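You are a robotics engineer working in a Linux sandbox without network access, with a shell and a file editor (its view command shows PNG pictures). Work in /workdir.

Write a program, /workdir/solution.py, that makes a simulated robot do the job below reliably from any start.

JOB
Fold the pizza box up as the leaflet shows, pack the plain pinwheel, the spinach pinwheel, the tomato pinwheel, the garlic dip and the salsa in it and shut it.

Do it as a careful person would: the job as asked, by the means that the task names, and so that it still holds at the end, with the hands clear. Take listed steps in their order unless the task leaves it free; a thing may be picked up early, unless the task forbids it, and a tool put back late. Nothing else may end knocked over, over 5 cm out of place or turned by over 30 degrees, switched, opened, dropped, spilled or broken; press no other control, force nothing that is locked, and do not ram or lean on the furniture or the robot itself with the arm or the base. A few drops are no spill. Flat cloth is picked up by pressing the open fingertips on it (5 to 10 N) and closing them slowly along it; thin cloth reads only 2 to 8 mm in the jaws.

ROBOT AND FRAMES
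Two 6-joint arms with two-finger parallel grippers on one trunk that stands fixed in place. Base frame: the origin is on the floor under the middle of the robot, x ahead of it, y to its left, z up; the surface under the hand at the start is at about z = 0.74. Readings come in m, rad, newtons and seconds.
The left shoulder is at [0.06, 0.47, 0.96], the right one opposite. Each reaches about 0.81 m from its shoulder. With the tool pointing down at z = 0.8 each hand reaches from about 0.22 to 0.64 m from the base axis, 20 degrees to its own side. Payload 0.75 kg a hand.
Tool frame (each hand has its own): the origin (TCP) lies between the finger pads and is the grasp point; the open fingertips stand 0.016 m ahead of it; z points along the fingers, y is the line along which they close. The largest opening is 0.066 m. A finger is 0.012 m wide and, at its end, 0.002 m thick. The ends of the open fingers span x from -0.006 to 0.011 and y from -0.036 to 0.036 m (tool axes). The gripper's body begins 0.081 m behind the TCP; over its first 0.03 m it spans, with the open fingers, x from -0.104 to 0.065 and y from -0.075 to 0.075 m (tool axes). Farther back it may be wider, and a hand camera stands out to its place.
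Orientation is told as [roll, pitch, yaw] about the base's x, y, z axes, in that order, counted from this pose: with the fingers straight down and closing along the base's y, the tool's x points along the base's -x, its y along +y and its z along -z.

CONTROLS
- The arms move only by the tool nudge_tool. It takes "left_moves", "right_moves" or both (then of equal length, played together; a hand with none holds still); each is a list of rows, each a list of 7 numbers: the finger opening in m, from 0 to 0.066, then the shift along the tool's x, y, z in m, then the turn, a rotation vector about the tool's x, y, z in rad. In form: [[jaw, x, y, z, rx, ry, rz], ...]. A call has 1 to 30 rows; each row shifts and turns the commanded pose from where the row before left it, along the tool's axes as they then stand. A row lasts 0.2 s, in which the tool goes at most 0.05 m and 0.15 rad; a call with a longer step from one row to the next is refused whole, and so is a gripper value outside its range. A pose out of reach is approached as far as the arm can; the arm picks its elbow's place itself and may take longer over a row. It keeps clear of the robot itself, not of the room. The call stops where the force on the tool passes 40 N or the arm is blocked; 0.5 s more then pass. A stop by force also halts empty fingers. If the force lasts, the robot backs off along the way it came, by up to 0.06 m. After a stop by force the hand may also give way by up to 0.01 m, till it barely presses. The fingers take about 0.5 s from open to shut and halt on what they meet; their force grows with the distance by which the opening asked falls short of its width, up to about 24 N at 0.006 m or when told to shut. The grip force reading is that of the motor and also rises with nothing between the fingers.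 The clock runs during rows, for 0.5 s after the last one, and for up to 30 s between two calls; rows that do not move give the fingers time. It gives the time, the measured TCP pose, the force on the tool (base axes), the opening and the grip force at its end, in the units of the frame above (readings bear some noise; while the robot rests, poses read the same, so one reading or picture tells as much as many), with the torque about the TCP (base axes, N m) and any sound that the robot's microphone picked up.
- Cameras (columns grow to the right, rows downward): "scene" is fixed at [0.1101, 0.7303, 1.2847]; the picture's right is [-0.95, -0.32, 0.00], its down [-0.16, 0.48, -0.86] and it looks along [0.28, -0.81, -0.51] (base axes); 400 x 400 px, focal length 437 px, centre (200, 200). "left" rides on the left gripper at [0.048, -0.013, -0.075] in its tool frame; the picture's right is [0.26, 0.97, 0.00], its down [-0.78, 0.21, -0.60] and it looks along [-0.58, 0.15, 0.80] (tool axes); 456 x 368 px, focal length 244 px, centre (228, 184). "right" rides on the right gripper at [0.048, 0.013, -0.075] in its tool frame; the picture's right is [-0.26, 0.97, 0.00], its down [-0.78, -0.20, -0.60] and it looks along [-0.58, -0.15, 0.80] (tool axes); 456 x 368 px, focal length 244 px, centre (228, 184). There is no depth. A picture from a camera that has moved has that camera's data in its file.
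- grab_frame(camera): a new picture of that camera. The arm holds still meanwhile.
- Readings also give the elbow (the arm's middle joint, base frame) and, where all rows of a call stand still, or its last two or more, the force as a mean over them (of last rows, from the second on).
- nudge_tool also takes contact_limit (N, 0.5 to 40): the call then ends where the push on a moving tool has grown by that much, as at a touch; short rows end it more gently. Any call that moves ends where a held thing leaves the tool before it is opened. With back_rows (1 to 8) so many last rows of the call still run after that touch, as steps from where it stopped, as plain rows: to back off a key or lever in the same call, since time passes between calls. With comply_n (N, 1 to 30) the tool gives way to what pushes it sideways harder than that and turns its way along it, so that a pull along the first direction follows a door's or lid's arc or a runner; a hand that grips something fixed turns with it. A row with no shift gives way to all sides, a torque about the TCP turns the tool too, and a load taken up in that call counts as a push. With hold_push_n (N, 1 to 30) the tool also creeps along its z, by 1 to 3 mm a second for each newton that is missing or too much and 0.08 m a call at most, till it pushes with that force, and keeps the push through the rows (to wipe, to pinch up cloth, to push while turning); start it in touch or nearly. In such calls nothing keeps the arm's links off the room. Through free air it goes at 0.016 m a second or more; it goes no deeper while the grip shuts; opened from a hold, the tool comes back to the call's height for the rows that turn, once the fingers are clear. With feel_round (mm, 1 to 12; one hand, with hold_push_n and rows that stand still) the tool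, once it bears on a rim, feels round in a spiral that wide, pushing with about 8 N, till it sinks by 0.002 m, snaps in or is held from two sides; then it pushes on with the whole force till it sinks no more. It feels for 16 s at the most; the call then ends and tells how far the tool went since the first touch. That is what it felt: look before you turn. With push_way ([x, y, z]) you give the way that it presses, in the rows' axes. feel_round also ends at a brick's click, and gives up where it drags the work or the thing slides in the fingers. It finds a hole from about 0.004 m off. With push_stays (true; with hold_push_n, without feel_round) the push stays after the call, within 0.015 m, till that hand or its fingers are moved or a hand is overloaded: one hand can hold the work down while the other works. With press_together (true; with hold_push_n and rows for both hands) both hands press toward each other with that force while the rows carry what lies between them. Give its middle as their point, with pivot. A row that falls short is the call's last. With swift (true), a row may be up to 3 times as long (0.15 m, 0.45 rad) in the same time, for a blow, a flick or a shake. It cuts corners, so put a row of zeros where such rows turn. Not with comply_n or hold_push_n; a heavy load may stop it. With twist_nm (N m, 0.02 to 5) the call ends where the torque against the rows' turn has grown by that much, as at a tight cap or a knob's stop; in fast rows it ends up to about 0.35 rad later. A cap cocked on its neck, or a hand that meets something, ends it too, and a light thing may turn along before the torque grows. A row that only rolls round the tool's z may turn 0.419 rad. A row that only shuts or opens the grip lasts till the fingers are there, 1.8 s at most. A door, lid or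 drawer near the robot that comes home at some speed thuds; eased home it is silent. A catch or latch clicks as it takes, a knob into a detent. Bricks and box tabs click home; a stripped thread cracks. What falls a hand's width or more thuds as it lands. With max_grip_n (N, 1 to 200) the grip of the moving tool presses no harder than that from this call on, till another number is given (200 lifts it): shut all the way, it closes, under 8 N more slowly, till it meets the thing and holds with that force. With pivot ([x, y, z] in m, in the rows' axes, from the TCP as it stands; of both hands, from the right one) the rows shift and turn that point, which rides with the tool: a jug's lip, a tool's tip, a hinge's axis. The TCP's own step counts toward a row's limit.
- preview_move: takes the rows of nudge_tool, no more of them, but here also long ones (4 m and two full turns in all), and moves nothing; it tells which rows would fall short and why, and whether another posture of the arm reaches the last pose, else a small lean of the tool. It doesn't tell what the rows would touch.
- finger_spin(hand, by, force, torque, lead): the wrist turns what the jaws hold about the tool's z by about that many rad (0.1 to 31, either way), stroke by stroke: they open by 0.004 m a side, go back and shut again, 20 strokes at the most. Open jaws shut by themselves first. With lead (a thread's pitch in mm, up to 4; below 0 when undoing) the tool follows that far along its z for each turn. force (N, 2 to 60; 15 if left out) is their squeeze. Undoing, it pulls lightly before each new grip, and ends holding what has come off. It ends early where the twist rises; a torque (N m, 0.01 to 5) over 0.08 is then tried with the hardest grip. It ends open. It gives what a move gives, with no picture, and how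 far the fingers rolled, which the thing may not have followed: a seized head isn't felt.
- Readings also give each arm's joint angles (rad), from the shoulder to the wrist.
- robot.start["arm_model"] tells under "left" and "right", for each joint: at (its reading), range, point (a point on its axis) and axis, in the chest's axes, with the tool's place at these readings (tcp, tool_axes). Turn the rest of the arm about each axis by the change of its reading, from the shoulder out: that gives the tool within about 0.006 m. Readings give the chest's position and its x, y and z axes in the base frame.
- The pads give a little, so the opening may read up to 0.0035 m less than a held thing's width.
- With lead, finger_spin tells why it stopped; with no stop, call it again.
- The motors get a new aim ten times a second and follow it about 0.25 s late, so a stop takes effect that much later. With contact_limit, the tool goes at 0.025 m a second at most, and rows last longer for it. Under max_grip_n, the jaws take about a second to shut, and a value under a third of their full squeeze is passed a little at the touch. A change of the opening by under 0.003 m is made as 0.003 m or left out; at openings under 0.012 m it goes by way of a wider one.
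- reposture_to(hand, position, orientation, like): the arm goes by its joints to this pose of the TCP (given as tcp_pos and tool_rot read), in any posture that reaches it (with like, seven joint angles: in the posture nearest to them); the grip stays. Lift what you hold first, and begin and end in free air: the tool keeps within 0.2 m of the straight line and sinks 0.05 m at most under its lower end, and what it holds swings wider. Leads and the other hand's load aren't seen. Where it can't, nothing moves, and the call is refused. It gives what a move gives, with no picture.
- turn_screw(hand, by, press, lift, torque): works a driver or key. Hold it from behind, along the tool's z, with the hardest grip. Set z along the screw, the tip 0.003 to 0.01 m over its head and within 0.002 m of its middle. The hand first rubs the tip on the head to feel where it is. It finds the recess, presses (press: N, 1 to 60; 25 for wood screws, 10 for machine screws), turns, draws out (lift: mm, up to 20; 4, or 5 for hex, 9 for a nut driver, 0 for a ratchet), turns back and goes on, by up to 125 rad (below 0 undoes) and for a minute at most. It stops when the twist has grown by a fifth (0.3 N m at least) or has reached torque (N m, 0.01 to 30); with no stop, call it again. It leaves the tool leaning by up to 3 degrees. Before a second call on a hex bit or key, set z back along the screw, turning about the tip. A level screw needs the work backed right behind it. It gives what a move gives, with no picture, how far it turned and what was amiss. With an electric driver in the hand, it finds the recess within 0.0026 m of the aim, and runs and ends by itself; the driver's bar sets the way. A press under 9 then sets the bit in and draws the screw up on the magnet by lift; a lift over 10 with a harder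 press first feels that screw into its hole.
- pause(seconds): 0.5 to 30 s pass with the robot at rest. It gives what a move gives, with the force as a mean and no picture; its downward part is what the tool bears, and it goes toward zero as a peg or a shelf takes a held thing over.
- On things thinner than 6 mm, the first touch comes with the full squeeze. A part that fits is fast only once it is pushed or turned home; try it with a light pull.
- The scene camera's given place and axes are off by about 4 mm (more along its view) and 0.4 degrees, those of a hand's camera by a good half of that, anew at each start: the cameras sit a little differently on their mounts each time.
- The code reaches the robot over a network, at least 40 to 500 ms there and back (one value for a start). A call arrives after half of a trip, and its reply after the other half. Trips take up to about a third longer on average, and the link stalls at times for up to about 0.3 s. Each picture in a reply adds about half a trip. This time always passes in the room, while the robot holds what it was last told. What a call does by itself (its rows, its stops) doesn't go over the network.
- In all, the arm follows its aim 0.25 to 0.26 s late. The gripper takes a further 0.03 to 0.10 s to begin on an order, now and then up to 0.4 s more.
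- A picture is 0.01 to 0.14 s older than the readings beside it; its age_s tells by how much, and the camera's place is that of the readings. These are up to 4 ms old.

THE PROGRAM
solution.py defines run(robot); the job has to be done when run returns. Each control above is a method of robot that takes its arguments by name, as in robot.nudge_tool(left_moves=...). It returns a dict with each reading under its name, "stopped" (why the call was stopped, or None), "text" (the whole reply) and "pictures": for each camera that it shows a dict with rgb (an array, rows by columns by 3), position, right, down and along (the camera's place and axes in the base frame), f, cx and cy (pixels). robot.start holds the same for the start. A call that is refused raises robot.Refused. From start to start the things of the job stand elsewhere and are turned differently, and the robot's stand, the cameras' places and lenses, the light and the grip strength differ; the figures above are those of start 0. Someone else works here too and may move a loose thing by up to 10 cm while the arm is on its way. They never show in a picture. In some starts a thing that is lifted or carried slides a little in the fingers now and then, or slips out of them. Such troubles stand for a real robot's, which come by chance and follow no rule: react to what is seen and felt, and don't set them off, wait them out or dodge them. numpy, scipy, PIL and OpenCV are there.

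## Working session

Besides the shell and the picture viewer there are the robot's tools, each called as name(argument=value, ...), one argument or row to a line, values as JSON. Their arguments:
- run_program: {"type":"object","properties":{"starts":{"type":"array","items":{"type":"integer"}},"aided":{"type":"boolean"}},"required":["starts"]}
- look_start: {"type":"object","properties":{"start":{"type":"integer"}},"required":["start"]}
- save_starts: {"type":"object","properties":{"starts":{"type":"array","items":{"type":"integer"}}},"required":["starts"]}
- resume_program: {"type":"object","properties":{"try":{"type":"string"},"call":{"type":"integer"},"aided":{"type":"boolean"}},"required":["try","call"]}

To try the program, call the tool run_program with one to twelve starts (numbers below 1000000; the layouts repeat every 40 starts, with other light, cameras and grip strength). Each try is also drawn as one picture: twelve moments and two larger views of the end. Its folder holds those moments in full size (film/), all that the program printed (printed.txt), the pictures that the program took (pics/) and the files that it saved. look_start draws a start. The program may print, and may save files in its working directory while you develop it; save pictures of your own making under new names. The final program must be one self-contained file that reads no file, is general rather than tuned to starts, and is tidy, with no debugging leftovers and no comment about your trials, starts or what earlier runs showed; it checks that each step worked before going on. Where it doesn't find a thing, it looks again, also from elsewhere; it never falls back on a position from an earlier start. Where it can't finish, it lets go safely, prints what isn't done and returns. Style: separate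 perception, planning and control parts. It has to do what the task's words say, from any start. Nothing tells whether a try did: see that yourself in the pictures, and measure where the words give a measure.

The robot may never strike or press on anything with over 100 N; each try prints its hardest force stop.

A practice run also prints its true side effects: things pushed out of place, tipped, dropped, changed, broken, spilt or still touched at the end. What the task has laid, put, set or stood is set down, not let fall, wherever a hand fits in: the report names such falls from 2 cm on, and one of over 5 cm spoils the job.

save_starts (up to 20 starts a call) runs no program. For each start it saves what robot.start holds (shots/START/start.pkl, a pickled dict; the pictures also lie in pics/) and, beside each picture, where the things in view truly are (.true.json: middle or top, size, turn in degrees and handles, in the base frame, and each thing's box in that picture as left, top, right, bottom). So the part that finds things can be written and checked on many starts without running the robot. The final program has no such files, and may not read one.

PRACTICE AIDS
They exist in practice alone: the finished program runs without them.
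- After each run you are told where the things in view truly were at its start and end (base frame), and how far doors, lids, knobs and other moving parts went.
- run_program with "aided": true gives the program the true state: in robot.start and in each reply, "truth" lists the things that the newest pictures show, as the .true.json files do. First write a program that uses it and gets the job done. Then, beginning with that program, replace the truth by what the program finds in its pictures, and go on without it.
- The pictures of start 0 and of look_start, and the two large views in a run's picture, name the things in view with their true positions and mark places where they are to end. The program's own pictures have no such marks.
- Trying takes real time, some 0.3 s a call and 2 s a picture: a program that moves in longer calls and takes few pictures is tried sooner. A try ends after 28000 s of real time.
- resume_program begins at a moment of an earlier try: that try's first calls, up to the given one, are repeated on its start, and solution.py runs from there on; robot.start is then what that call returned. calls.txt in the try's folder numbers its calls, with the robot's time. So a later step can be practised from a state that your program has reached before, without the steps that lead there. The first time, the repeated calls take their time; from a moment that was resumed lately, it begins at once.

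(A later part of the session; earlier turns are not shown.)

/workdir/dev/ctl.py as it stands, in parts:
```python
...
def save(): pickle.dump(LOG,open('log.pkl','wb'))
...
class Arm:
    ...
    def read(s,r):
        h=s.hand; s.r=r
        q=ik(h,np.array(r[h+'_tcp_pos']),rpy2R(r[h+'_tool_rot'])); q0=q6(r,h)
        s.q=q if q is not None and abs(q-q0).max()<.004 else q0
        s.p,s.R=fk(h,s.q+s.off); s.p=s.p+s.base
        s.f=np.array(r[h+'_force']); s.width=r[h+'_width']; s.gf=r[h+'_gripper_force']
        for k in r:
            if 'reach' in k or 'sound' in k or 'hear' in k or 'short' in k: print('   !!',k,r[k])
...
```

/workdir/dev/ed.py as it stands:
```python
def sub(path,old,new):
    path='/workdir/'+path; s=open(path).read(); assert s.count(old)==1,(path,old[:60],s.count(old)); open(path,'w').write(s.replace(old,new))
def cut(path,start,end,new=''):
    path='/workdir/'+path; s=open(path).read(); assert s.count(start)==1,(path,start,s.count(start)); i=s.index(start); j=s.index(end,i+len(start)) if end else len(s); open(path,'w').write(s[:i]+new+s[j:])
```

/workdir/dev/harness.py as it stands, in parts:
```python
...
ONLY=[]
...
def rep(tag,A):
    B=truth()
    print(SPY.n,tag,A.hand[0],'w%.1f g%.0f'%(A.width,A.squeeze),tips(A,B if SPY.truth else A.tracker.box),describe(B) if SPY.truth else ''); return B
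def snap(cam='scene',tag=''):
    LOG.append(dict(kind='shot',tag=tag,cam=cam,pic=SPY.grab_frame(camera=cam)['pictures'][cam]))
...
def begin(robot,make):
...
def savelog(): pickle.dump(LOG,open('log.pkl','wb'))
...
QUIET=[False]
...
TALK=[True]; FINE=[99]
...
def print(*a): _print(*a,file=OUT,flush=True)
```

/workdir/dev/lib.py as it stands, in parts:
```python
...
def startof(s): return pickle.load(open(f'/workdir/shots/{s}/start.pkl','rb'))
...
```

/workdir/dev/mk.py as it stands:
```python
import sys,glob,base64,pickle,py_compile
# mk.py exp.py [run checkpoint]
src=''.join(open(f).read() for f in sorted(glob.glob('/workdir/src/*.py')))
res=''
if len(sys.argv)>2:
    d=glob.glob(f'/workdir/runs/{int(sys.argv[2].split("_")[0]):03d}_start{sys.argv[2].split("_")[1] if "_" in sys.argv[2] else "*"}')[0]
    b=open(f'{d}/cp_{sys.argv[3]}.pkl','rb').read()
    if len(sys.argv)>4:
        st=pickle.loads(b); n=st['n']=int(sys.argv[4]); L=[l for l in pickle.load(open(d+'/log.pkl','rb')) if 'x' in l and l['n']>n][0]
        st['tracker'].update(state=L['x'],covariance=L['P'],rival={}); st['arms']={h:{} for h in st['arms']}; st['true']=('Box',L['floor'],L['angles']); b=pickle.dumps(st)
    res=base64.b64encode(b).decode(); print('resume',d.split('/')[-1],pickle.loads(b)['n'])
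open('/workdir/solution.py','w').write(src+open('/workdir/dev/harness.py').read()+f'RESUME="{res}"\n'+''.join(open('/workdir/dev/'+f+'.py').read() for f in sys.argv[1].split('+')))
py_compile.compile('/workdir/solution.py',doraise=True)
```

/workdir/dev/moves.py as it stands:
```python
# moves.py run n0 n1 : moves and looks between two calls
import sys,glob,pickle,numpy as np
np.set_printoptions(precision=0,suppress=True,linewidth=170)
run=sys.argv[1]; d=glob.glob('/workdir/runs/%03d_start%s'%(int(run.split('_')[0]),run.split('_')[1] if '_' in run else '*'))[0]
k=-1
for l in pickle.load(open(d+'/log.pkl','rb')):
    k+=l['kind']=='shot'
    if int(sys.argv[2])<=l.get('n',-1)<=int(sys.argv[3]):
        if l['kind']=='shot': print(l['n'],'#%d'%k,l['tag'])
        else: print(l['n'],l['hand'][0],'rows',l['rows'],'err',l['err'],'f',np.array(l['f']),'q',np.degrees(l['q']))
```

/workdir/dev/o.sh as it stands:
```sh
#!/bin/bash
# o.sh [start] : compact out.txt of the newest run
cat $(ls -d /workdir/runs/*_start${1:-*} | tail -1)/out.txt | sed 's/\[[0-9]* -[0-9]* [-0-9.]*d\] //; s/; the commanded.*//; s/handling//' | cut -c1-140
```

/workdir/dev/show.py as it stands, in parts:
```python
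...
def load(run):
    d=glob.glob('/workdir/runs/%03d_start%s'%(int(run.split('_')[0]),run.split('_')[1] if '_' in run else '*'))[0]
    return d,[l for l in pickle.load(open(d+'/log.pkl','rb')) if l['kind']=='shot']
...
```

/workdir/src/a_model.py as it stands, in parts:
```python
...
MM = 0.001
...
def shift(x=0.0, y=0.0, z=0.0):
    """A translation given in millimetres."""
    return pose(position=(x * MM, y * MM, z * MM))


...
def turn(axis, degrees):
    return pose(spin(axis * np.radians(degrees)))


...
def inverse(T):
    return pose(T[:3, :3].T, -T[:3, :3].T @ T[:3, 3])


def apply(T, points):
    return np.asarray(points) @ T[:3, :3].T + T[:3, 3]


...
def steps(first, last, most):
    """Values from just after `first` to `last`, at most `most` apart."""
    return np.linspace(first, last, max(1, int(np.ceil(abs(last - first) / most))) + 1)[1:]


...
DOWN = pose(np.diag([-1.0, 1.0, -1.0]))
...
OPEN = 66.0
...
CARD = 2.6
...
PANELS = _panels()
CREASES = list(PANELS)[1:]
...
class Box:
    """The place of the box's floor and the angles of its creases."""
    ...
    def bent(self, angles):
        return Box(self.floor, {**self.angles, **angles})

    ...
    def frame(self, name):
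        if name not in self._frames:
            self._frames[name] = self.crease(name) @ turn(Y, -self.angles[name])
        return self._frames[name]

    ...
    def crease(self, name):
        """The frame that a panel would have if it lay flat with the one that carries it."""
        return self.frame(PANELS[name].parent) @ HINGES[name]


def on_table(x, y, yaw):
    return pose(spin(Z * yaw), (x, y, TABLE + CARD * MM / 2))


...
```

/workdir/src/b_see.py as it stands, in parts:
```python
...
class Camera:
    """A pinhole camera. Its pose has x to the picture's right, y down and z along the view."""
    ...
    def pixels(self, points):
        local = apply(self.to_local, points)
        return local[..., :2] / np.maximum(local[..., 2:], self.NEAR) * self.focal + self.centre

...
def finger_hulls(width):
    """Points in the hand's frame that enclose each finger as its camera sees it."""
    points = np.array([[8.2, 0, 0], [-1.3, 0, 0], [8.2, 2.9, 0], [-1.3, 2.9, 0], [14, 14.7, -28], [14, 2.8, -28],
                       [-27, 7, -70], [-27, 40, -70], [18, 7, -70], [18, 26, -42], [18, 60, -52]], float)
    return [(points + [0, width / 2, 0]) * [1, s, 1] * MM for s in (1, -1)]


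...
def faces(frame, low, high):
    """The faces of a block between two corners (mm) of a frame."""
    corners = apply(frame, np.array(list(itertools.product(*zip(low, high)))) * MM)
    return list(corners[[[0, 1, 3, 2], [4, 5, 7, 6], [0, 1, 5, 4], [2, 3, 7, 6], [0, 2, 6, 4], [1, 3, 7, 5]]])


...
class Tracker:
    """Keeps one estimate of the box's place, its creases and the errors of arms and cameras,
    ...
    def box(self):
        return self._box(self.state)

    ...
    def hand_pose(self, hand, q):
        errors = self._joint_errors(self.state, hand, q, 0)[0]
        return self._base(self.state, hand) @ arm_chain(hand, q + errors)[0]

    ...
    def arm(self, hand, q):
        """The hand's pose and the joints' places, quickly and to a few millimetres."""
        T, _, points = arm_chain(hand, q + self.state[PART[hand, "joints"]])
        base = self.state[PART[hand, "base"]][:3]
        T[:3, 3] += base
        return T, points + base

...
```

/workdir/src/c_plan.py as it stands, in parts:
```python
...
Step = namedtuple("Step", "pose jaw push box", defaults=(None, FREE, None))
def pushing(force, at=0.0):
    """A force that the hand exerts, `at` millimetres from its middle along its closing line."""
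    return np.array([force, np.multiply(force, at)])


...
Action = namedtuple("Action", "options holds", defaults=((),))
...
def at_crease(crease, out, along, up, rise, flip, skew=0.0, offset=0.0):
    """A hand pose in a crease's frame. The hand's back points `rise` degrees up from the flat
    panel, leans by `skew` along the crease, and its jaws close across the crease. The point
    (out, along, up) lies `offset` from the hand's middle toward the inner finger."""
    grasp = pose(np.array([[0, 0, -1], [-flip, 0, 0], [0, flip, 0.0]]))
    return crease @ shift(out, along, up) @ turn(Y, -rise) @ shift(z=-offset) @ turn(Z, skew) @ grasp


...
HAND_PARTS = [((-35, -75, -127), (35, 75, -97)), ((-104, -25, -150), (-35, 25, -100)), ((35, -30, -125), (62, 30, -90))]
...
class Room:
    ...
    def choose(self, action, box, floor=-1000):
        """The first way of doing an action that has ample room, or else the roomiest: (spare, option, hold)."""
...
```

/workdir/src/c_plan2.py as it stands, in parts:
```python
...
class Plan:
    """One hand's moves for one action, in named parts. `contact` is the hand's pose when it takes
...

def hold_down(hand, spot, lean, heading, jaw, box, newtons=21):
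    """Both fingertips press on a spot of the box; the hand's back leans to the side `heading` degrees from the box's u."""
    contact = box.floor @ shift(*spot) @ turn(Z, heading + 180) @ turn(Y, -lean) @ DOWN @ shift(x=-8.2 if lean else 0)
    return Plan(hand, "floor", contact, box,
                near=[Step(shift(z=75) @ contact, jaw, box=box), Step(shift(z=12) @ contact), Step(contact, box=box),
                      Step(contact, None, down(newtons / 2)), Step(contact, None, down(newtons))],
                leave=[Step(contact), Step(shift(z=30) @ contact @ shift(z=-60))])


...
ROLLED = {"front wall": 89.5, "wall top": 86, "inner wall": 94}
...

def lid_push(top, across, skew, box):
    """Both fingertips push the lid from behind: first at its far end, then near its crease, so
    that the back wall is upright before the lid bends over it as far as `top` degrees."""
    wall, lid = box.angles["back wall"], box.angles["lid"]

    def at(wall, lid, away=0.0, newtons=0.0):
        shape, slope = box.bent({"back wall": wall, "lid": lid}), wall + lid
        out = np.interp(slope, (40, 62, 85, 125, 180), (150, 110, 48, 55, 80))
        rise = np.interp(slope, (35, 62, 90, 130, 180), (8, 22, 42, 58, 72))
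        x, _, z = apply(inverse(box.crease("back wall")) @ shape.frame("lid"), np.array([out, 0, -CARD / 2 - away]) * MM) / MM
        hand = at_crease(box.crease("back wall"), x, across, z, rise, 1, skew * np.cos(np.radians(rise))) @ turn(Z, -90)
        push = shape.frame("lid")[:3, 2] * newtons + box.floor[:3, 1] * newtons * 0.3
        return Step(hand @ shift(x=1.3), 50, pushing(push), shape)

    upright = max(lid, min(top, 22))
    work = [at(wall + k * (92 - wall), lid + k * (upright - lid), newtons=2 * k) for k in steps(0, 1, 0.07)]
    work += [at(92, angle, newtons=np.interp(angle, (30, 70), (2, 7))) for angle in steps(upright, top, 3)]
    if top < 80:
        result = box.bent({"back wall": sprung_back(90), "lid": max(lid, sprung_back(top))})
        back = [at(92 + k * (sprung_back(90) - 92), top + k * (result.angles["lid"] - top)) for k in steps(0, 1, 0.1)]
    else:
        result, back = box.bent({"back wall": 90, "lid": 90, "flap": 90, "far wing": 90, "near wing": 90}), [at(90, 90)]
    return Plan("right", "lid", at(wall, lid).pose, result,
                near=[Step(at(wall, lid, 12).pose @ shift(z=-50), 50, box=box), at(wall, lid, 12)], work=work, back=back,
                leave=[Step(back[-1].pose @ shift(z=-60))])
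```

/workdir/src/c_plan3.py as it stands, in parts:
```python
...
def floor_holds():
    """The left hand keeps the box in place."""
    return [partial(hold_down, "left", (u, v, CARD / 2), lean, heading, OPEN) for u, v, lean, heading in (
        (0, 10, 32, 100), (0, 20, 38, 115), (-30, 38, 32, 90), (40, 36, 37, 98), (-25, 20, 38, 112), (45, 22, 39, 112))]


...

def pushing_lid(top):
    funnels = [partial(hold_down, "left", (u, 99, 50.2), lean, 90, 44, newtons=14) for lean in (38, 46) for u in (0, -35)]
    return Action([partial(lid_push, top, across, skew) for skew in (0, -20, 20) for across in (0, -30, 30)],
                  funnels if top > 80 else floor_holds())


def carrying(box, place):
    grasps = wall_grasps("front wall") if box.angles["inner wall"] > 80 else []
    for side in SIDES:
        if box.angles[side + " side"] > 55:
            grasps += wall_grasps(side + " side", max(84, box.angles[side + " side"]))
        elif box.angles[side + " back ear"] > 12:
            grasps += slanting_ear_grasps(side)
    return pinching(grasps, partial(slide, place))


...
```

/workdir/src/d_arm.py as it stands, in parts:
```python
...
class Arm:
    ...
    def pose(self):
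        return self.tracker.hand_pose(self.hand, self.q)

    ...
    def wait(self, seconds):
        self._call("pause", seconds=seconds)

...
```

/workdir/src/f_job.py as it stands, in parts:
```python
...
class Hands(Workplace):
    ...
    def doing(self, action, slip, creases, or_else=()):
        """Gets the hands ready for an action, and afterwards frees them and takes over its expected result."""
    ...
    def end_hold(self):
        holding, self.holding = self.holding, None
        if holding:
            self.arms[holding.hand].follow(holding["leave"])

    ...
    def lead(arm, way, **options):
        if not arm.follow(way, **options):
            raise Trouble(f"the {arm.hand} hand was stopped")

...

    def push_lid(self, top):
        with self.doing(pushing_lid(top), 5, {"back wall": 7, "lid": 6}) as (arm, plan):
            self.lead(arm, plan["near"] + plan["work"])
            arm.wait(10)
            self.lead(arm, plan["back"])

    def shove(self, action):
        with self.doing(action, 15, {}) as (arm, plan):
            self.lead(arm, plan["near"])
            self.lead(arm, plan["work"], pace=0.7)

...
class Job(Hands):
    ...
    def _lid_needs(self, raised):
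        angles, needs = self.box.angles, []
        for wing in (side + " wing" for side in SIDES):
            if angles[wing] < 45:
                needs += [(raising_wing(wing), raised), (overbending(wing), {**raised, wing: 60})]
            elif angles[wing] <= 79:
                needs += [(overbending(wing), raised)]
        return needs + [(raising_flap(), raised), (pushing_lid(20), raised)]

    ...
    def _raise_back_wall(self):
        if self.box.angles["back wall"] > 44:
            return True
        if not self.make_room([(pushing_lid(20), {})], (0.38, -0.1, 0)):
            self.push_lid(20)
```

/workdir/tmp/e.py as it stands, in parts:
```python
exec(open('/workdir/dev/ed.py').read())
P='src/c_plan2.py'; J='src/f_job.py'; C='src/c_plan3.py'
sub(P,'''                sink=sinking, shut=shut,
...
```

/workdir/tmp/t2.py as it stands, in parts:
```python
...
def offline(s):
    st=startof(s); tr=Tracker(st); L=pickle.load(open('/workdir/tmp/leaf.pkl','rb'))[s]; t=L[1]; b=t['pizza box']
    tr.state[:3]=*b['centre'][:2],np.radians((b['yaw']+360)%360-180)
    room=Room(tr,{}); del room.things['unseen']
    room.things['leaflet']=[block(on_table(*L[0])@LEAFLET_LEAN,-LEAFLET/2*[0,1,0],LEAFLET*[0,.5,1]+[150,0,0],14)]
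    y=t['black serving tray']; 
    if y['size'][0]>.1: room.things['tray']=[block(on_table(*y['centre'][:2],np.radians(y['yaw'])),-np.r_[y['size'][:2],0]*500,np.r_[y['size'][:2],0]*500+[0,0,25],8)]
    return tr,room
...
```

```bash
cd /workdir && dev/o.sh | cut -c1-135 | grep -v "^checkpoint" | sed 's/FBE=8[0-9] NBE=8[0-9] *//; s/hold_down//'
```

```text
317 == [(front wall, 27, 55, 1, 0, None), slide]  spare 14 t=708 FBE=-2 NBE=-3
325 == [(far back ear, 36, 4, 1, 102, None), bend] [left, (-30, 38, 1.3), 32, 90, 66.0] spare 14 t=726 FBE=-2 NBE=-3
344 == [(near back ear, 36, -4, -1, -90, None), bend] [left, (40, 36, 1.3), 37, 98, 66.0] spare 14 t=790 FBE=85 NBE=-3
369 DONE d r w66.0 g0 (10 -45 139.8) (50 -78 99.2) 
370 == [(front wall, 27, 0, 1, 18, None), slide]  spare 14 t=856 
376    . r w22.1 g0 (1 116 25.6) (1 93 25.8) 
378    . r w8.6 g24 (3 109 25.2) (3 100 25.3) 
379    . r w8.6 g24 (2 109 24.9) (2 101 25.0) [377 -107 -1.1d z2 r-0 p0] 
380    . r w34.6 g0 (-15 124 78.4) (-15 90 78.7) 
382 == [(front wall, 27, 0, -1, 0, None), tip]  spare 14 t=915 
385    . r w21.6 g0 (0 92 26.7) (0 114 26.5) 
387    . r w8.8 g24 (2 99 23.4) (2 108 24.1) [379 -150 0.4d z58 r28 p-0] BW=17 L=11 
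388    . r w9.6 g24 (4 97 21.7) (4 106 23.1) [371 -208 3.2d z87 r59 p-0] BW=60 
389    . r w10.4 g24 (5 96 20.5) (5 106 22.3) [372 -226 3.3d z96 r71 p-0] BW=71 
391    . r w8.6 g24 (3 99 20.8) (3 108 21.0) [372 -142 1.3d z62 r37 p1] BW=36 
392    . r w8.6 g24 (1 101 24.9) (1 109 24.8) [373 -106 -0.9d z2 r1 p1] BW=26 
393    . r w34.6 g0 (3 87 85.0) (2 122 84.7) BW=26 
396 == [(far wing, 22, -54, 1, -65, None), bend] [left, (0, 10, 1.3), 32, 100, 66.0] spare 14 t=984 
401    . l w65.8 g0 (-30 2 6.3) (35 13 7.6) BW=26 
405    . r w14.6 g0 (120 -280 77.6) (119 -274 90.9) BW=26 
407    . r w2.1 g24 (113 -271 98.3) BW=26 FBE=86 FWi=42 NBE=85
408    . r w2.1 g24 (99 -269 103.1) BW=26 L=-2 FBE=86 FWi=87 NBE=85
409    . r w2.1 g24 (88 -270 101.5) BW=26 L=-2 FBE=86 FWi=116 NBE=85
411    . r w2.1 g25 (108 -269 102.6) BW=26 FBE=86 FWi=65 NBE=85
412    . r w28.1 g0 (132 -311 137.0) (107 -307 147.6) BW=26 FBE=86 FWi=62 NBE=85
415 == [(far wing, 26, 0, 1, 0, 84), bend] [left, (0, 10, 1.3), 32, 100, 66.0] spare 14 t=1035 
419    . l w65.8 g0 (-29 3 6.3) (36 14 7.4) BW=26 FBE=86 FWi=62 NBE=85
422    . r w15.1 g1 (110 -219 86.2) (95 -219 87.6) BW=26 FBE=86 FWi=69 NBE=85
424    . r w2.1 g24 (83 -222 82.7) BW=26 FBE=86 FWi=126 NBE=85
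425    . r w2.1 g24 (77 -226 75.3) BW=26 FBE=86 FWi=145 NBE=85
427    . r w2.1 g24 (101 -219 85.9) BW=26 FBE=86 FWi=83 NBE=85
428    . r w28.1 g0 (121 -197 136.2) (93 -196 138.8) BW=25 FBE=86 FWi=83 NBE=85
431 == [(near wing, 22, 54, 1, 90, None), bend] [left, (0, 10, 1.3), 32, 100, 66.0] spare 9 t=1076 
435    . l w65.5 g0 (-32 1 6.3) (33 12 7.5) BW=25 FBE=86 FWi=83 NBE=85
438    . r w15.1 g0 (-107 -287 76.3) (-107 -281 90.1) BW=25 FBE=86 FWi=83 NBE=85
440    . r w2.1 g24 (-102 -277 98.7) BW=25 FBE=86 FWi=83 NBE=85 NWi=42
441    . r w2.1 g24 (-86 -275 103.6) BW=25 FL=-11 FBE=86 FWi=83 NBE=85 NWi=87
442    . r w2.1 g24 (-75 -277 99.4) BW=25 L=-15 FL=-24 FBE=86 FWi=83 NBE=85 NWi=114
444    . r w2.1 g24 (-94 -277 100.9) BW=25 L=-7 FL=-10 FBE=86 FWi=83 NBE=85 NWi=66
445    . r w28.1 g0 (-105 -329 117.8) (-79 -324 128.3) BW=25 L=-7 FL=-10 FBE=86 FWi=83 NBE=85 NWi=61
448 == [(near wing, 26, 0, 1, 0, 84), bend] [left, (0, 10, 1.3), 32, 100, 66.0] spare 14 t=1117 
452    . l w65.3 g0 (-31 3 6.5) (33 13 8.1) BW=28 L=-5 FL=-10 FBE=86 FWi=83 NBE=85 NWi=61
455    . r w15.3 g1 (-101 -224 84.3) (-86 -223 85.7) BW=26 L=-5 FL=-10 FBE=86 FWi=83 NBE=85 NWi=70
457    . r w2.3 g24 (-70 -225 81.2) BW=26 L=-6 FL=-10 FBE=86 FWi=83 NBE=85 NWi=124
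458    . r w2.6 g24 (-62 -226 75.8) BW=26 L=-5 FL=-10 FBE=86 FWi=83 NBE=85 NWi=143
460    . r w2.1 g24 (-90 -222 85.9) BW=22 FL=-10 FBE=86 FWi=83 NBE=85 NWi=85
461    . r w28.1 g0 (-107 -203 134.7) (-80 -201 137.3) BW=23 L=-3 FL=-10 FBE=86 FWi=83 NBE=85 NWi=85
464 == [(far wing, 26, 0, 1, 0, 84), bend] [left, (0, 10, 1.3), 32, 100, 66.0] spare 14 t=1162 
468    . l w65.5 g0 (-31 4 6.5) (33 14 7.9) BW=23 L=-4 FL=-10 FBE=86 FWi=83 NBE=85 NWi=85
471    . r w15.1 g0 (108 -229 73.9) (93 -229 75.5) BW=23 L=-4 FL=-10 FBE=86 FWi=83 NBE=85 NWi=85
473    . r w2.1 g24 (84 -230 72.0) BW=23 L=-4 FL=-10 FBE=86 FWi=127 NBE=85 NWi=85
474    . r w2.1 g24 (79 -233 63.9) BW=23 L=-3 FL=-10 FBE=86 FWi=144 NBE=85 NWi=85
476    . r w2.1 g24 (100 -228 74.4) BW=23 L=-5 FL=-10 FBE=86 FWi=83 NBE=85 NWi=85
477    . r w28.1 g0 (120 -209 127.7) (93 -209 130.6) BW=23 L=-5 FL=-10 FBE=86 FWi=83 NBE=85 NWi=85
482 == [(flap, 20, 0, 1, 0, None), bend] [left, (-30, 38, 1.3), 32, 90, 66.0] spare 14 t=1209 
486    . l w65.5 g0 (-64 34 6.3) (1 33 8.0) BW=24 L=-5 FL=-10 FBE=86 FWi=83 NBE=85 NWi=85
489    . r w15.1 g0 (6 -346 79.0) (6 -345 94.0) BW=24 L=-5 FL=-10 FBE=86 FWi=83 NBE=85 NWi=85
491    . r w2.1 g24 (5 -338 100.1) BW=24 L=-4 FL=28 FBE=86 FWi=83 NBE=85 NWi=85
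492    . r w2.1 g24 (6 -323 103.9) BW=24 L=-3 FL=74 FBE=86 FWi=83 NBE=85 NWi=85
493    . r w2.1 g24 (6 -308 96.9) BW=24 L=-3 FL=118 FBE=86 FWi=83 NBE=85 NWi=85
494    . r w2.1 g24 (7 -303 87.6) BW=24 L=-3 FL=143 FBE=86 FWi=83 NBE=85 NWi=85
496    . r w2.1 g24 (5 -320 102.6) BW=24 L=-4 FL=83 FBE=86 FWi=83 NBE=85 NWi=85
497    . r w28.1 g0 (6 -325 159.3) (5 -298 153.3) BW=24 L=-4 FL=82 FBE=86 FWi=83 NBE=85 NWi=85
501 DONE e r w66.0 g0 (15 -273 170.3) (-51 -274 164.4) BW=24 L=-4 FL=82 FBE=86 FWi=83 NBE=85 NWi=85
502 == lid_push[20, 0, 0] [left, (0, 10, 1.3), 32, 100, 66.0] spare 14 t=1295 
506    . l w65.8 g0 (-35 2 6.1) (30 12 7.4) BW=22 L=-4 FL=82 FBE=86 FWi=83 NBE=85 NWi=85
508   #38 r uncl m79 s0.0 z2 err 1 4 0.9d BW=22+3~1 L=-4-3~1 FL=82-3~1 NBE=85-4~5 NWi=85-3~1
509    . r w49.9 g0 (27 -176 135.8) (-23 -177 136.2) BW=59 L=2 FL=82 FBE=86 FWi=83 NBE=85 NWi=85
510    . r w49.9 g0 (26 -76 94.3) (-24 -76 94.8) BW=90 L=26 FL=82 FBE=90 FWi=83 NBE=90 NWi=85
512    . r w49.9 g0 (29 -183 135.7) (-20 -183 135.9) BW=50 L=13 FL=82 FBE=90 FWi=83 NBE=90 NWi=85
513    . r w49.9 g0 (30 -201 134.1) (-20 -201 134.4) BW=50 L=12 FL=82 FBE=90 FWi=83 NBE=86 NWi=85
514    . r w49.9 g0 (34 -257 153.6) (-16 -258 153.8) BW=41 L=11 FL=82 FBE=87 FWi=83 NBE=86 NWi=85
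519 == lid_push[20, 0, 0] [left, (0, 10, 1.3), 32, 100, 66.0] spare 14 t=1343 
523    . l w65.5 g0 (-31 1 6.1) (34 12 7.6) BW=40 L=11 FL=82 FBE=87 FWi=83 NBE=86 NWi=85
526    . r w49.9 g0 (26 -131 104.9) (-24 -132 105.4) BW=66 L=14 FL=82 FBE=87 FWi=83 NBE=88 NWi=85
527    . r w49.9 g0 (24 -74 100.5) (-26 -75 100.9) BW=90 L=25 FL=82 FBE=87 FWi=83 NBE=90 NWi=85
529    . r w49.9 g0 (29 -175 129.9) (-21 -176 130.4) BW=51 L=13 FL=82 FBE=87 FWi=83 NBE=90 NWi=85
530    . r w49.9 g0 (30 -193 134.2) (-19 -194 134.5) BW=46 L=12 FL=82 FBE=87 FWi=83 NBE=90 NWi=85
531    . r w49.9 g0 (32 -248 155.9) (-18 -249 156.1) BW=41 L=11 FL=82 FBE=87 FWi=83 NBE=86 NWi=85
537 DONE f r w66.0 g0 (32 -310 171.5) (-4 -276 215.5) BW=41 L=11 FL=82 FBE=87 FWi=83 NBE=86 NWi=85
538 == lid_push[84, 0, 0] [left, (0, 99, 50.2), 46, 90, 44] spare 14 t=1390 
542    . l w44.2 g1 (-26 97 57.3) (18 96 58.9) BW=41 L=11 FL=82 FBE=87 FWi=83 NBE=86 NWi=85
545    . r w49.9 g0 (28 -223 125.5) (-21 -224 126.1) BW=41 L=11 FL=82 FBE=87 FWi=83 NBE=86 NWi=85
546    . r w49.9 g0 (27 -159 123.6) (-23 -160 124.1) BW=56 L=12 FL=82 FBE=87 FWi=83 NBE=86 NWi=85
547    . r w49.9 g0 (25 -120 91.8) (-25 -121 92.2) BW=70 L=14 FL=82 FBE=88 FWi=83 NBE=88 NWi=85
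548    . r w49.9 g0 (24 -94 99.9) (-26 -95 100.0) BW=85 L=16 FL=82 FBE=89 FWi=83 NBE=89 NWi=85
549    . r w49.9 g0 (24 -71 97.3) (-26 -72 98.0) BW=90 L=29 FL=82 FBE=90 FWi=83 NBE=90 NWi=85
550    . r w49.9 g0 (23 -61 92.7) (-27 -62 93.5) BW=90 L=40 FL=82 FBE=90 FWi=83 NBE=90 NWi=85
552    . r w50.2 g0 (21 -45 89.4) (-29 -46 89.9) BW=90 L=53 FL=82 FBE=90 FWi=87 NBE=90 NWi=87
554    . r w50.2 g0 (19 -32 79.8) (-31 -33 80.5) BW=90 L=66 FL=82 FBE=90 FWi=87 NBE=90 NWi=87
556    . r w48.4 g0 (19 -30 75.7) (-29 -29 76.4) BW=91 L=69 FL=87 FBE=90 FWi=87 NBE=93 NWi=87
   STOP 558 stopped in row 4 (right hand): the force on the tool passed its limit at 40 N (the readings are from after the stop); th
559    . r w48.9 g1 (21 -29 76.0) (-28 -28 76.5) BW=91 L=69 FL=88 FBE=90 FWi=87 NBE=95 NWi=87
TROUBLE Trouble('the right hand was stopped')
```

```bash
cd /workdir; python3 - <<'EOF'
import pickle
L=[l for l in pickle.load(open('runs/058_start0/log.pkl','rb')) if l['kind']=='shot']
print([(i,l['cam']) for i,l in enumerate(L)][-9:])
from PIL import Image
ims=[Image.fromarray(l['pic']['rgb']) for l in L if l['cam']=='scene'][-4:]
W=Image.new('RGB',(1000,1000))
for k,im in enumerate(ims): W.paste(im.crop((110,120,310,320)).resize((500,500),Image.LANCZOS),((k%2)*500,(k//2)*500))
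W.save('tmp/m.png')
EOF
grep checkpoint runs/058_start0/out.txt
```

```text
[(43, 'right'), (44, 'right'), (45, 'scene'), (46, 'left'), (47, 'right'), (48, 'scene'), (49, 'scene'), (50, 'scene'), (51, 'scene')]
checkpoint d 370 t=856
checkpoint e 502 t=1295
checkpoint f 538 t=1390
```

View /workdir/tmp/m.png

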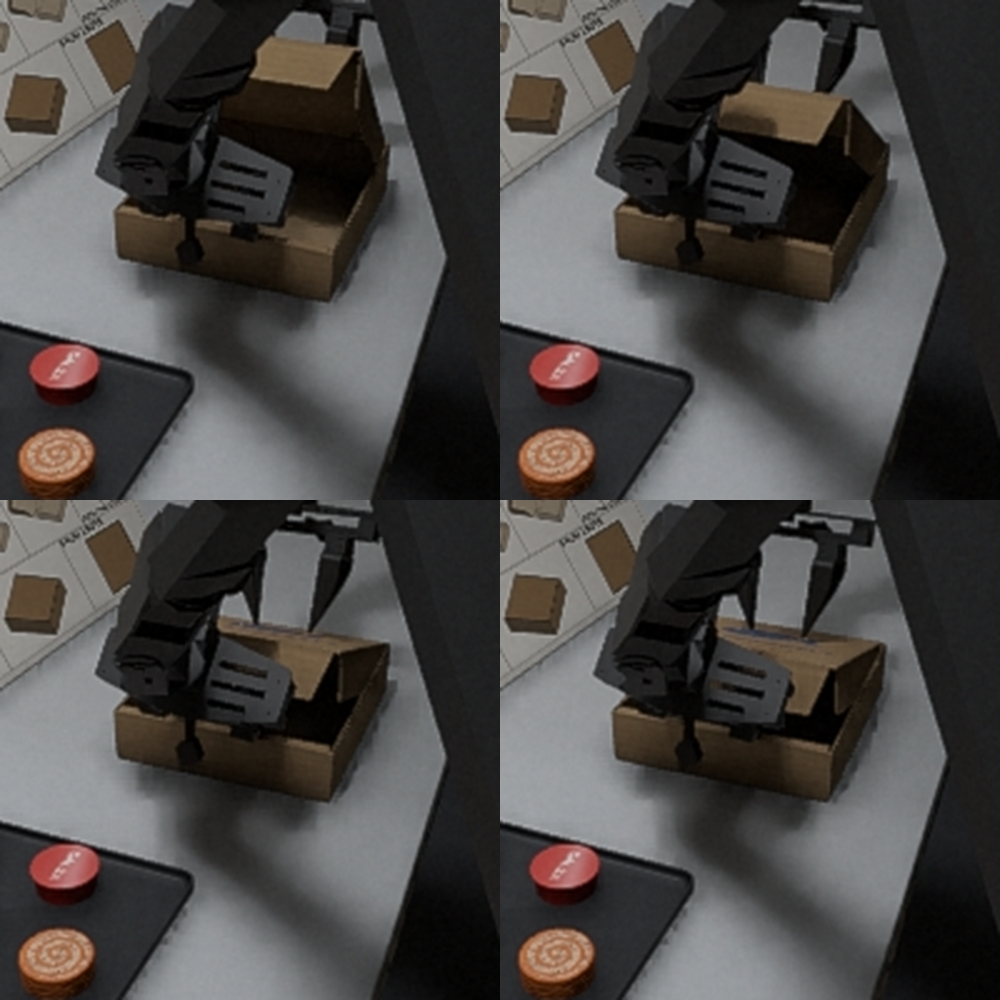

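```bash
cd /workdir && python3 - <<'EOF'
import json,glob
seen={}
for f in glob.glob('shots/0/pics/*.true.json')+glob.glob('shots/9/pics/*.true.json'):
    d=json.load(open(f)); d=d if isinstance(d,list) else d.get('things',d)
    for t in d: seen.setdefault(t['name'],t)
for n,t in seen.items():
    if 'shirt' not in n and 'leaflet' not in n: print(n,{k:v for k,v in t.items() if k in('size','handles','range','shut','open')})
EOF
python3 dev/moves.py 58_0 540 562 | cut -c1-120; ls runs/058_start0/film | tr '\n' ' '
```

```text
pizza box {'size': [0.193, 0.203, 0.003]}
plain pinwheel {'size': [0.05, 0.05, 0.02]}
pizza box inside {'size': [0.166, 0.166]}
spinach pinwheel {'size': [0.05, 0.05, 0.02]}
tomato pinwheel {'size': [0.05, 0.05, 0.02]}
garlic dip {'size': [0.049, 0.049, 0.02]}
salsa {'size': [0.049, 0.049, 0.02]}
pizza box front wall {}
pizza box right side {}
pizza box right front ear {'handles': [[0.203, 0.039, 0.741]]}
pizza box wall top {}
pizza box inner wall {'handles': [[0.316, 0.095, 0.741]]}
pizza box left side {}
pizza box left front ear {'handles': [[0.43, 0.057, 0.741]]}
pizza box back wall {}
pizza box right back ear {'handles': [[0.227, -0.257, 0.741]]}
black serving tray {'size': [0.17, 0.27, 0.012]}
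540 l rows 11 err [ 1. -1.  1.] f [ 6. -7. -3.] q [ 47.  30.  93.  60.  33. -90.]
541 #46 l fits m559 s0.0 z5 err 0 2 0.7d BW=41+3~0 L=11-3~1 FWi=83-4~1 NBE=86-7~2 NWi=85-3~1
542 l rows 8 err [-3.  1.  1.] f [-5.  3. 22.] q [  47.   38.   95.   72.   29. -108.]
543 r rows 23 err [ 0. -1. -1.] f [ 2. -0.  3.] q [ -21.   25.  126.   63.   86. -148.]
544 #47 r fits m358 s0.1 z5 err 0 2 0.9d BW=41+3~0 L=11-3~1 FWi=83-4~1 NBE=86-7~2 NWi=85-3~1
545 r rows 4 err [-1.  1. -1.] f [ 2. -2.  3.] q [ -13.   26.  129.   71.   81. -151.]
546 r rows 5 err [-1.  2. -3.] f [-1. -1. -5.] q [   2.   20.  130.   76.   68. -143.]
547 r rows 4 err [-2.  2. -2.] f [-6. -2.  2.] q [  13.   20.  129.   77.   53. -135.]
548 r rows 4 err [-2.  4.  1.] f [-1. -3. -5.] q [  21.   16.  125.   67.   45. -119.]
549 r rows 4 err [-3.  4. -0.] f [-6. -6.  2.] q [  27.   17.  121.   58.   41. -104.]
550 r rows 4 err [-3.  3. -2.] f [-6. -7.  2.] q [ 31.  18. 118.  49.  39. -93.]
552 r rows 4 err [-5.  7. -1.] f [-5. -7.  1.] q [ 34.  19. 115.  42.  38. -83.]
554 r rows 4 err [-7.  7. -2.] f [-5. -8.  2.] q [ 37.  21. 112.  35.  38. -76.]
556 r rows 4 err [-3.  1.  5.] f [-11. -18.  20.] q [ 39.  23. 109.  29.  40. -68.]
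559 r rows 4 err [0. 0. 0.] f [4. 3. 2.] q [ 39.  24. 107.  25.  41. -65.]
560 r rows 1 err [ 1. -1.  1.] f [3. 2. 0.] q [ 39.  24. 107.  26.  40. -65.]
561 r rows 3 err [-1. -5. -1.] f [ 7.  4. -3.] q [ 37.  16. 108.  23.  47. -63.]
562 l rows 6 err [ 1. -1. -3.] f [ 6. -5. -6.] q [  42.   27.  101.   66.   34. -100.]
00_707s.png 01_747s.png 02_833s.png 03_855s.png 04_950s.png 05_1053s.png 06_1171s.png 07_1294s.png 08_1388s.png 09_1412s.png 10_1415s.png 11_1422s.png 
```

```bash
cd /workdir && cat > tmp/t11.py <<'EOF'
exec(open('/workdir/dev/lib.py').read())
LOG=pickle.load(open('runs/058_start0/log.pkl','rb')); S=[l for l in LOG if l['kind']=='shot']; l=S[47]
tr=Tracker(startof(0)); tr.state=l['fit'].copy()
ql=[m for m in LOG if m['kind']=='move' and m['hand']=='left' and m['n']<=542][-1]['q']
qr=[m for m in LOG if m['kind']=='move' and m['hand']=='right' and m['n']<=556][-1]['q']
p=S[51]['pic']; cam=Camera(pose(np.array([p['right'],p['down'],p['along']]).T,p['position']),(p['f'],np.array([p['cx'],p['cy']])-.5,(400,400)))
Z_=5; im=Image.fromarray(p['rgb']).point(lambda v:255*(v/255)**.55).crop((120,120,280,280)).resize((160*Z_,160*Z_),Image.LANCZOS); D=ImageDraw.Draw(im)
def line(P,c): D.line([tuple((x+.5-120)*Z_) for x in cam.pixels(np.array(P))],fill=c)
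B=Box(l['floor'],{**l['angles'],'back wall':91,'lid':69,'flap':87,'far wing':87,'near wing':87})
for n in('flap','front wall','lid'): P=apply(B.frame(n),PANELS[n].outline); line(list(P)+[P[0]],(255,255,0))
for h,q,w in(('left',ql,44),('right',qr,49)):
    T=tr.hand_pose(h,q)
    for H in finger_hulls(w):
        P=apply(T,H); px=cam.pixels(P); o=cv2.convexHull(px.astype('f4'),returnPoints=False)[:,0]; line(list(P[o])+[P[o[0]]],(0,255,0))
    for part in HAND_PARTS:
        for F in faces(T,*part): line(list(F)+[F[0]],(255,0,0))
    print(h,(inverse(B.floor)@T).round(3))
im.save('tmp/m.png')
EOF
python3 tmp/t11.py
```

```text
left [[ 0.   1.   0.  -0. ]
 [ 0.7 -0.  -0.7  0.1]
 [-0.7  0.  -0.7  0.1]
 [ 0.   0.   0.   1. ]]
right [[ 0.  -1.  -0.  -0. ]
 [-0.9 -0.   0.4 -0. ]
 [-0.4  0.  -0.9  0.1]
 [ 0.   0.   0.   1. ]]
```

View /workdir/tmp/m.png

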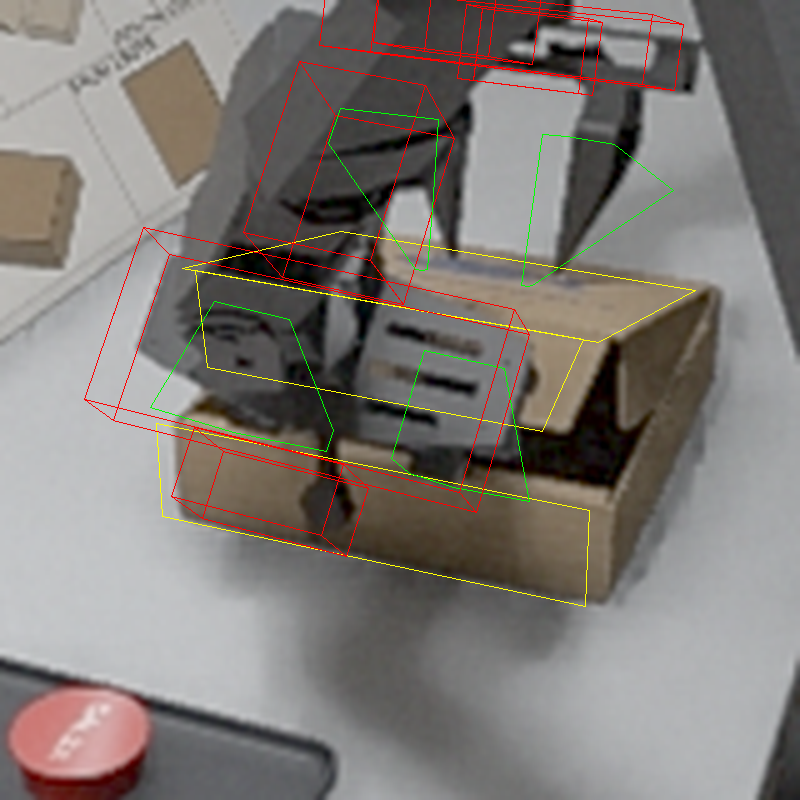

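```bash
cd /workdir && cat > tmp/p.py <<'EOF'
exec(open('/workdir/dev/ed.py').read())
cut('src/c_plan2.py','def lid_push(',None,'''SHUT = {"back wall": 89, "lid": 90, "flap": 90, "far wing": 88, "near wing": 88}


def lid_push(shut, across, skew, box):
    """Both fingertips push the lid from behind: first at its far end, then near its crease, so
    that the back wall is upright before the lid bends over it. To `shut` it, they go on from there."""
    wall, lid = box.angles["back wall"], box.angles["lid"]

    def at(wall, lid, away=0.0, newtons=0.0):
        shape, slope = box.bent({"back wall": wall, "lid": lid}), wall + lid
        out = np.interp(slope, (40, 62, 85, 125, 140, 168), (150, 110, 48, 55, 65, 125))
        rise = np.interp(slope, (35, 62, 90, 130, 168), (8, 22, 42, 56, 58))
        x, _, z = apply(inverse(box.crease("back wall")) @ shape.frame("lid"), np.array([out, 0, -CARD / 2 - away]) * MM) / MM
        hand = at_crease(box.crease("back wall"), x, across, z, rise, 1, skew * np.cos(np.radians(rise))) @ turn(Z, -90)
        push = shape.frame("lid")[:3, 2] * newtons + box.floor[:3, 1] * min(newtons, 3) * 0.3
        return Step(hand @ shift(x=1.3), 50, pushing(push), shape)

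    upright, near = max(lid, 20), [Step(at(wall, lid, 12).pose @ shift(z=-50), 50, box=box), at(wall, lid, 12)]
    work = [at(wall + k * (91 - wall), lid + k * (upright - lid), newtons=2 * k) for k in steps(0, 1, 0.07)]
    if shut:
        return Plan("right", "lid", at(wall, lid).pose, box.bent(SHUT), near=near,
                    work=work + [at(90, angle, newtons=np.interp(angle, (30, 70), (2, 4))) for angle in steps(upright, 78, 3)],
                    enter=[at(90, 81, newtons=6), at(90, 84, newtons=8)],
                    home=[at(90, 87, newtons=8), at(90, 90, newtons=12), at(90, 90, newtons=20)],
                    leave=[at(90, 90), at(90, 90, 30), Step(at(90, 90, 70).pose @ shift(z=-40))])
    rest = {"back wall": 41, "lid": max(lid, 10)}
    back = [at(91 + k * (rest["back wall"] - 91), upright + k * (rest["lid"] - upright)) for k in steps(0, 1, 0.1)]
    return Plan("right", "lid", at(wall, lid).pose, box.bent(rest), near=near, work=work, back=back,
                leave=[Step(back[-1].pose @ shift(z=-60))])


def flap_tuck(across, lean, box):
    """The left fingertips keep the box from sliding away, and later push the flap in over the front wall."""
    def at(v, z, newtons=0.0):
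        hand = box.floor @ shift(across, v, z) @ turn(Z, -90) @ turn(Y, -lean) @ DOWN @ shift(x=1.3)
        return Step(hand, 44, pushing(-box.floor[:3, 1] * newtons))

    return Plan("left", "floor", at(90, 64).pose, box,
                near=[at(160, 85), at(114, 40), at(105, 40)],
                work=[at(115, 42), at(116, 67), at(100, 67), at(92, 67, 1), at(84, 67, 3)],
                sink=[at(85, 60, 3)],
                leave=[at(118, 64), at(165, 95)])
''')
cut('src/c_plan3.py','def pushing_lid(','def carrying','''def pushing_lid(shut=False):
    tucks = [partial(flap_tuck, across, lean) for lean in (62, 70, 52) for across in (0, -30)]
    return Action([partial(lid_push, shut, across, skew) for skew in (0, -20, 20) for across in (0, -30, 30)],
                  tucks if shut else floor_holds())


''')
cut('src/f_job.py','    def push_lid(','    def shove','''    def push_lid(self):
        with self.doing(pushing_lid(), 5, {"back wall": 7, "lid": 6}) as (arm, plan):
            self.lead(arm, plan["near"] + plan["work"])
            arm.wait(10)
            self.lead(arm, plan["back"])

''')
s=open('/workdir/src/f_job.py').read().replace('pushing_lid(20)','pushing_lid()').replace('self.push_lid(20)','self.push_lid()').replace('["back wall"] > 44','["back wall"] > 35')
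open('/workdir/src/f_job.py','w').write(s)
EOF
python3 tmp/p.py; cat > tmp/t9.py <<'EOF'
exec(open('/workdir/tmp/t2.py').read().split("if __name__")[0])
tr,room=offline(4)
F={'far side':89,'near side':89,'far front ear':90,'near front ear':90,**ROLLED,'far back ear':84,'near back ear':84,'far wing':84,'near wing':84,'flap':83,'back wall':41,'lid':10}
for x,y,yaw in ((.38,-.1,0),(.38,-.13,10),(.41,-.1,0),(.35,-.1,-10),(.38,-.16,0),(.38,-.05,0)):
    B=Box(on_table(x,y,np.radians(yaw)),{**{n:0 for n in CREASES},**F}); c=room.choose(pushing_lid(True),B)
    print(x,y,yaw,round(c[0]),c[1].args,c[2].args)
EOF
python3 tmp/t9.py
cat > dev/h10.py <<'EOF'
def run(robot):
    W=begin(robot,Job); QUIET[0]=True; TALK[0]=True; FINE[0]=6; LIMIT[0]=SPY.t+400; ONLY[:]=["BW","L","FWi","NWi","FL","NBE"]
    try:
        snap()
        with W.doing(pushing_lid(True),5,{"back wall":7,"lid":6}) as (A,plan):
            W.lead(A,plan['near']); snap(); W.lead(A,plan['work']); snap(); snap('left'); snap()
            for s in W.holding['work']: W.lead(W.left,[s])
            snap('left'); snap()
            for s in plan['enter']: W.lead(A,[s])
            W.lead(W.left,W.holding['sink']); snap('left'); snap(); W.end_hold(); snap(); rep('free',A)
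            for s in plan['home']: W.lead(A,[s])
            A.wait(10); snap()
        snap(); rep('end',A); A.wait(10); rep('end',A)
        with W.doing(Action([partial(hold_down,'right',(0,80,52),l,-90,OPEN,newtons=28) for l in (10,25)]),2,{}) as (A,plan):
            snap(); W.lead(A,plan['near']); A.wait(10); rep('held',A)
        snap(); rep('end',A); A.wait(20); rep('end',A); snap('right')
    except (Trouble,Enough) as t: print('TROUBLE',repr(t))
    finally: savelog()
EOF
python3 dev/mk.py h10 58_0 f
```

```text
0.38 -0.1 0 14 (True, 0, 0) (0, 62)
0.38 -0.13 10 14 (True, 0, 0) (0, 62)
0.41 -0.1 0 14 (True, 0, 0) (0, 62)
0.35 -0.1 -10 14 (True, 0, 0) (0, 62)
0.38 -0.16 0 14 (True, 0, 0) (0, 62)
0.38 -0.05 0 14 (True, 0, 0) (0, 62)
resume 058_start0 538
```

resume_program(
  try="058_start0",
  call=538,
  aided=true,
)

```text
start 0: the program ran to its end; ended at 1428 s after 31 calls; force stops 1, the hardest at 40 N; side effects: pizza box lid is still touched; picture: runs/059_start0/film.png
truly, at the start (base frame, m): pizza box middle [0.331, -0.102, 0.741], turned -175.0 degrees; plain pinwheel middle [0.568, 0.243, 0.754], turned -93.0 degrees; pizza box inside top [0.331, -0.103, 0.743], turned -175.0 degrees; spinach pinwheel middle [0.483, 0.247, 0.754], turned -23.0 degrees; tomato pinwheel middle [0.399, 0.252, 0.754], turned 47.0 degrees; garlic dip middle [0.524, 0.163, 0.754], turned 87.0 degrees; salsa middle [0.434, 0.168, 0.754], turned 87.0 degrees; pizza box front wall middle [0.321, 0.024, 0.741], turned to -0.0 degrees (shut 90.0, open 0.0); pizza box right side middle [0.211, -0.111, 0.741], turned to 0.0 degrees (shut 90.0, open 0.0); pizza box right front ear middle [0.2, 0.016, 0.741], turned to -0.0 degrees (shut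 90.0, open 0.0); pizza box wall top middle [0.319, 0.052, 0.741], turned to -0.0 degrees (shut 90.0, open 0.0); pizza box inner wall middle [0.317, 0.079, 0.741], turned to 0.0 degrees (shut 90.0, open 0.0); pizza box left side middle [0.452, -0.092, 0.741], turned to 0.0 degrees (shut 90.0, open 0.0); pizza box left front ear middle [0.442, 0.035, 0.741], turned to -0.0 degrees (shut 90.0, open 0.0); pizza box back wall middle [0.341, -0.228, 0.741], turned to -0.0 degrees (shut 90.0, open 0.0); pizza box right back ear middle [0.221, -0.237, 0.741], turned to 0.0 degrees (shut 90.0, open 0.0)
truly, at the end (base frame, m): pizza box middle [0.359, -0.131, 0.741], turned 180.0 degrees; plain pinwheel middle [0.569, 0.244, 0.754], turned -93.0 degrees; pizza box inside top [0.359, -0.132, 0.743], turned 180.0 degrees; spinach pinwheel middle [0.484, 0.249, 0.754], turned -23.0 degrees; tomato pinwheel middle [0.399, 0.253, 0.754], turned 47.0 degrees; garlic dip middle [0.524, 0.164, 0.754], turned 87.0 degrees; salsa middle [0.434, 0.169, 0.754], turned 87.0 degrees; pizza box lid middle [0.359, -0.153, 0.838], turned to 66.8 degrees (shut 90.0, open 0.0); pizza box lid flap middle [0.359, -0.058, 0.869], turned to 83.2 degrees (shut 90.0, open 0.0); pizza box left lid wing middle [0.452, -0.141, 0.823], turned to 87.0 degrees (shut 90.0, open 0.0); pizza box wall top middle [0.359, -0.032, 0.791], turned to 86.3 degrees (shut 90.0, open 0.0); pizza box right lid wing middle [0.266, -0.141, 0.823], turned to 87.0 degrees (shut 90.0, open 0.0); pizza box front wall middle [0.359, -0.029, 0.766], turned to 89.4 degrees (shut 90.0, open 0.0); pizza box left side middle [0.456, -0.131, 0.766], turned to 89.1 degrees (shut 90.0, open 0.0); pizza box back wall middle [0.359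, -0.235, 0.766], turned to 83.7 degrees (shut 90.0, open 0.0); pizza box right side middle [0.262, -0.13, 0.766], turned to 89.1 degrees (shut 90.0, open 0.0)
truly, parts that move: pizza box front wall turns from 90 (shut) to 0 (open) degrees: -0 at the start, -0 to 90.5 on the way, 89.4 at the end; pizza box right side turns from 90 (shut) to 0 (open) degrees: 0 at the start, 0 to 89.3 on the way, 89.1 at the end; pizza box right front ear turns from 90 (shut) to 0 (open) degrees: -0 at the start, -0 to -0 on the way, -0 at the end; pizza box wall top turns from 90 (shut) to 0 (open) degrees: -0 at the start, -0 to 91 on the way, 86.3 at the end; pizza box inner wall turns from 90 (shut) to 0 (open) degrees: 0 at the start, 0 to 92.7 on the way, 92.4 at the end; pizza box left side turns from 90 (shut) to 0 (open) degrees: 0 at the start, 0 to 89.3 on the way, 89.1 at the end; pizza box left front ear turns from 90 (shut) to 0 (open) degrees: -0 at the start, -0 to -0 on the way, -0 at the end; pizza box back wall turns from 90 (shut) to 0 (open) degrees: -0 at the start, -0.7 to 90.5 on the way, 83.7 at the end
```

```bash
cd /workdir && dev/o.sh | cut -c1-135
```

```text
539 == lid_push[True, 0, 0] flap_tuck[0, 52] spare 14 t=1390 
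543    . l w43.9 g0 (-25 110 39.9) (19 110 40.2) BW=41 L=11 FL=82 FWi=83 NBE=86 NWi=85
546    . r w49.9 g0 (28 -222 125.2) (-22 -223 125.7) BW=40 L=11 FL=82 FWi=83 NBE=86 NWi=85
548    . r w49.9 g0 (28 -139 114.2) (-22 -140 114.6) BW=63 L=13 FL=82 FWi=83 NBE=88 NWi=85
549    . r w49.9 g0 (24 -95 100.0) (-26 -96 100.4) BW=84 L=16 FL=82 FWi=83 NBE=89 NWi=85
550    . r w49.9 g0 (25 -70 98.6) (-25 -71 98.9) BW=90 L=29 FL=82 FWi=83 NBE=90 NWi=85
551    . r w49.9 g0 (24 -54 92.8) (-26 -54 93.3) BW=90 L=45 FL=82 FWi=85 NBE=90 NWi=85
552    . r w49.9 g0 (22 -15 89.0) (-28 -16 89.6) BW=90 L=65 FL=82 FWi=87 NBE=90 NWi=87
553    . r w49.4 g0 (23 18 77.1) (-26 17 77.3) BW=90 L=78 FL=79 FWi=87 NBE=90 NWi=87
557    . l w43.9 g0 (-25 118 42.5) (19 119 42.4) BW=90 L=78 FL=79 FWi=87 NBE=90 NWi=87
558    . l w43.9 g0 (-25 118 66.7) (19 119 66.6) BW=90 L=78 FL=79 FWi=87 NBE=90 NWi=87
559    . l w43.9 g0 (-24 104 67.5) (20 104 67.6) BW=90 L=78 FL=79 FWi=87 NBE=90 NWi=87
560    . l w43.9 g0 (-12 102 68.1) (32 103 68.4) BW=90 L=78 FL=80 FWi=87 NBE=90 NWi=87
561    . l w43.7 g0 (-8 99 70.4) (36 101 70.5) BW=86 L=82 FL=75 FWi=88 NBE=90 NWi=88
564    . r w51.2 g3 (27 24 78.6) (-24 24 78.1) BW=86 L=82 FL=74 FWi=88 NBE=90 NWi=88
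   STOP 565 stopped in row 1 (right hand): the force on the tool passed its limit at 40 N (the readings are from after the stop); th
566    . r w49.9 g0 (26 28 78.7) (-24 28 78.4) BW=86 L=83 FL=73 FWi=88 NBE=90 NWi=88
TROUBLE Trouble('the right hand was stopped')
```

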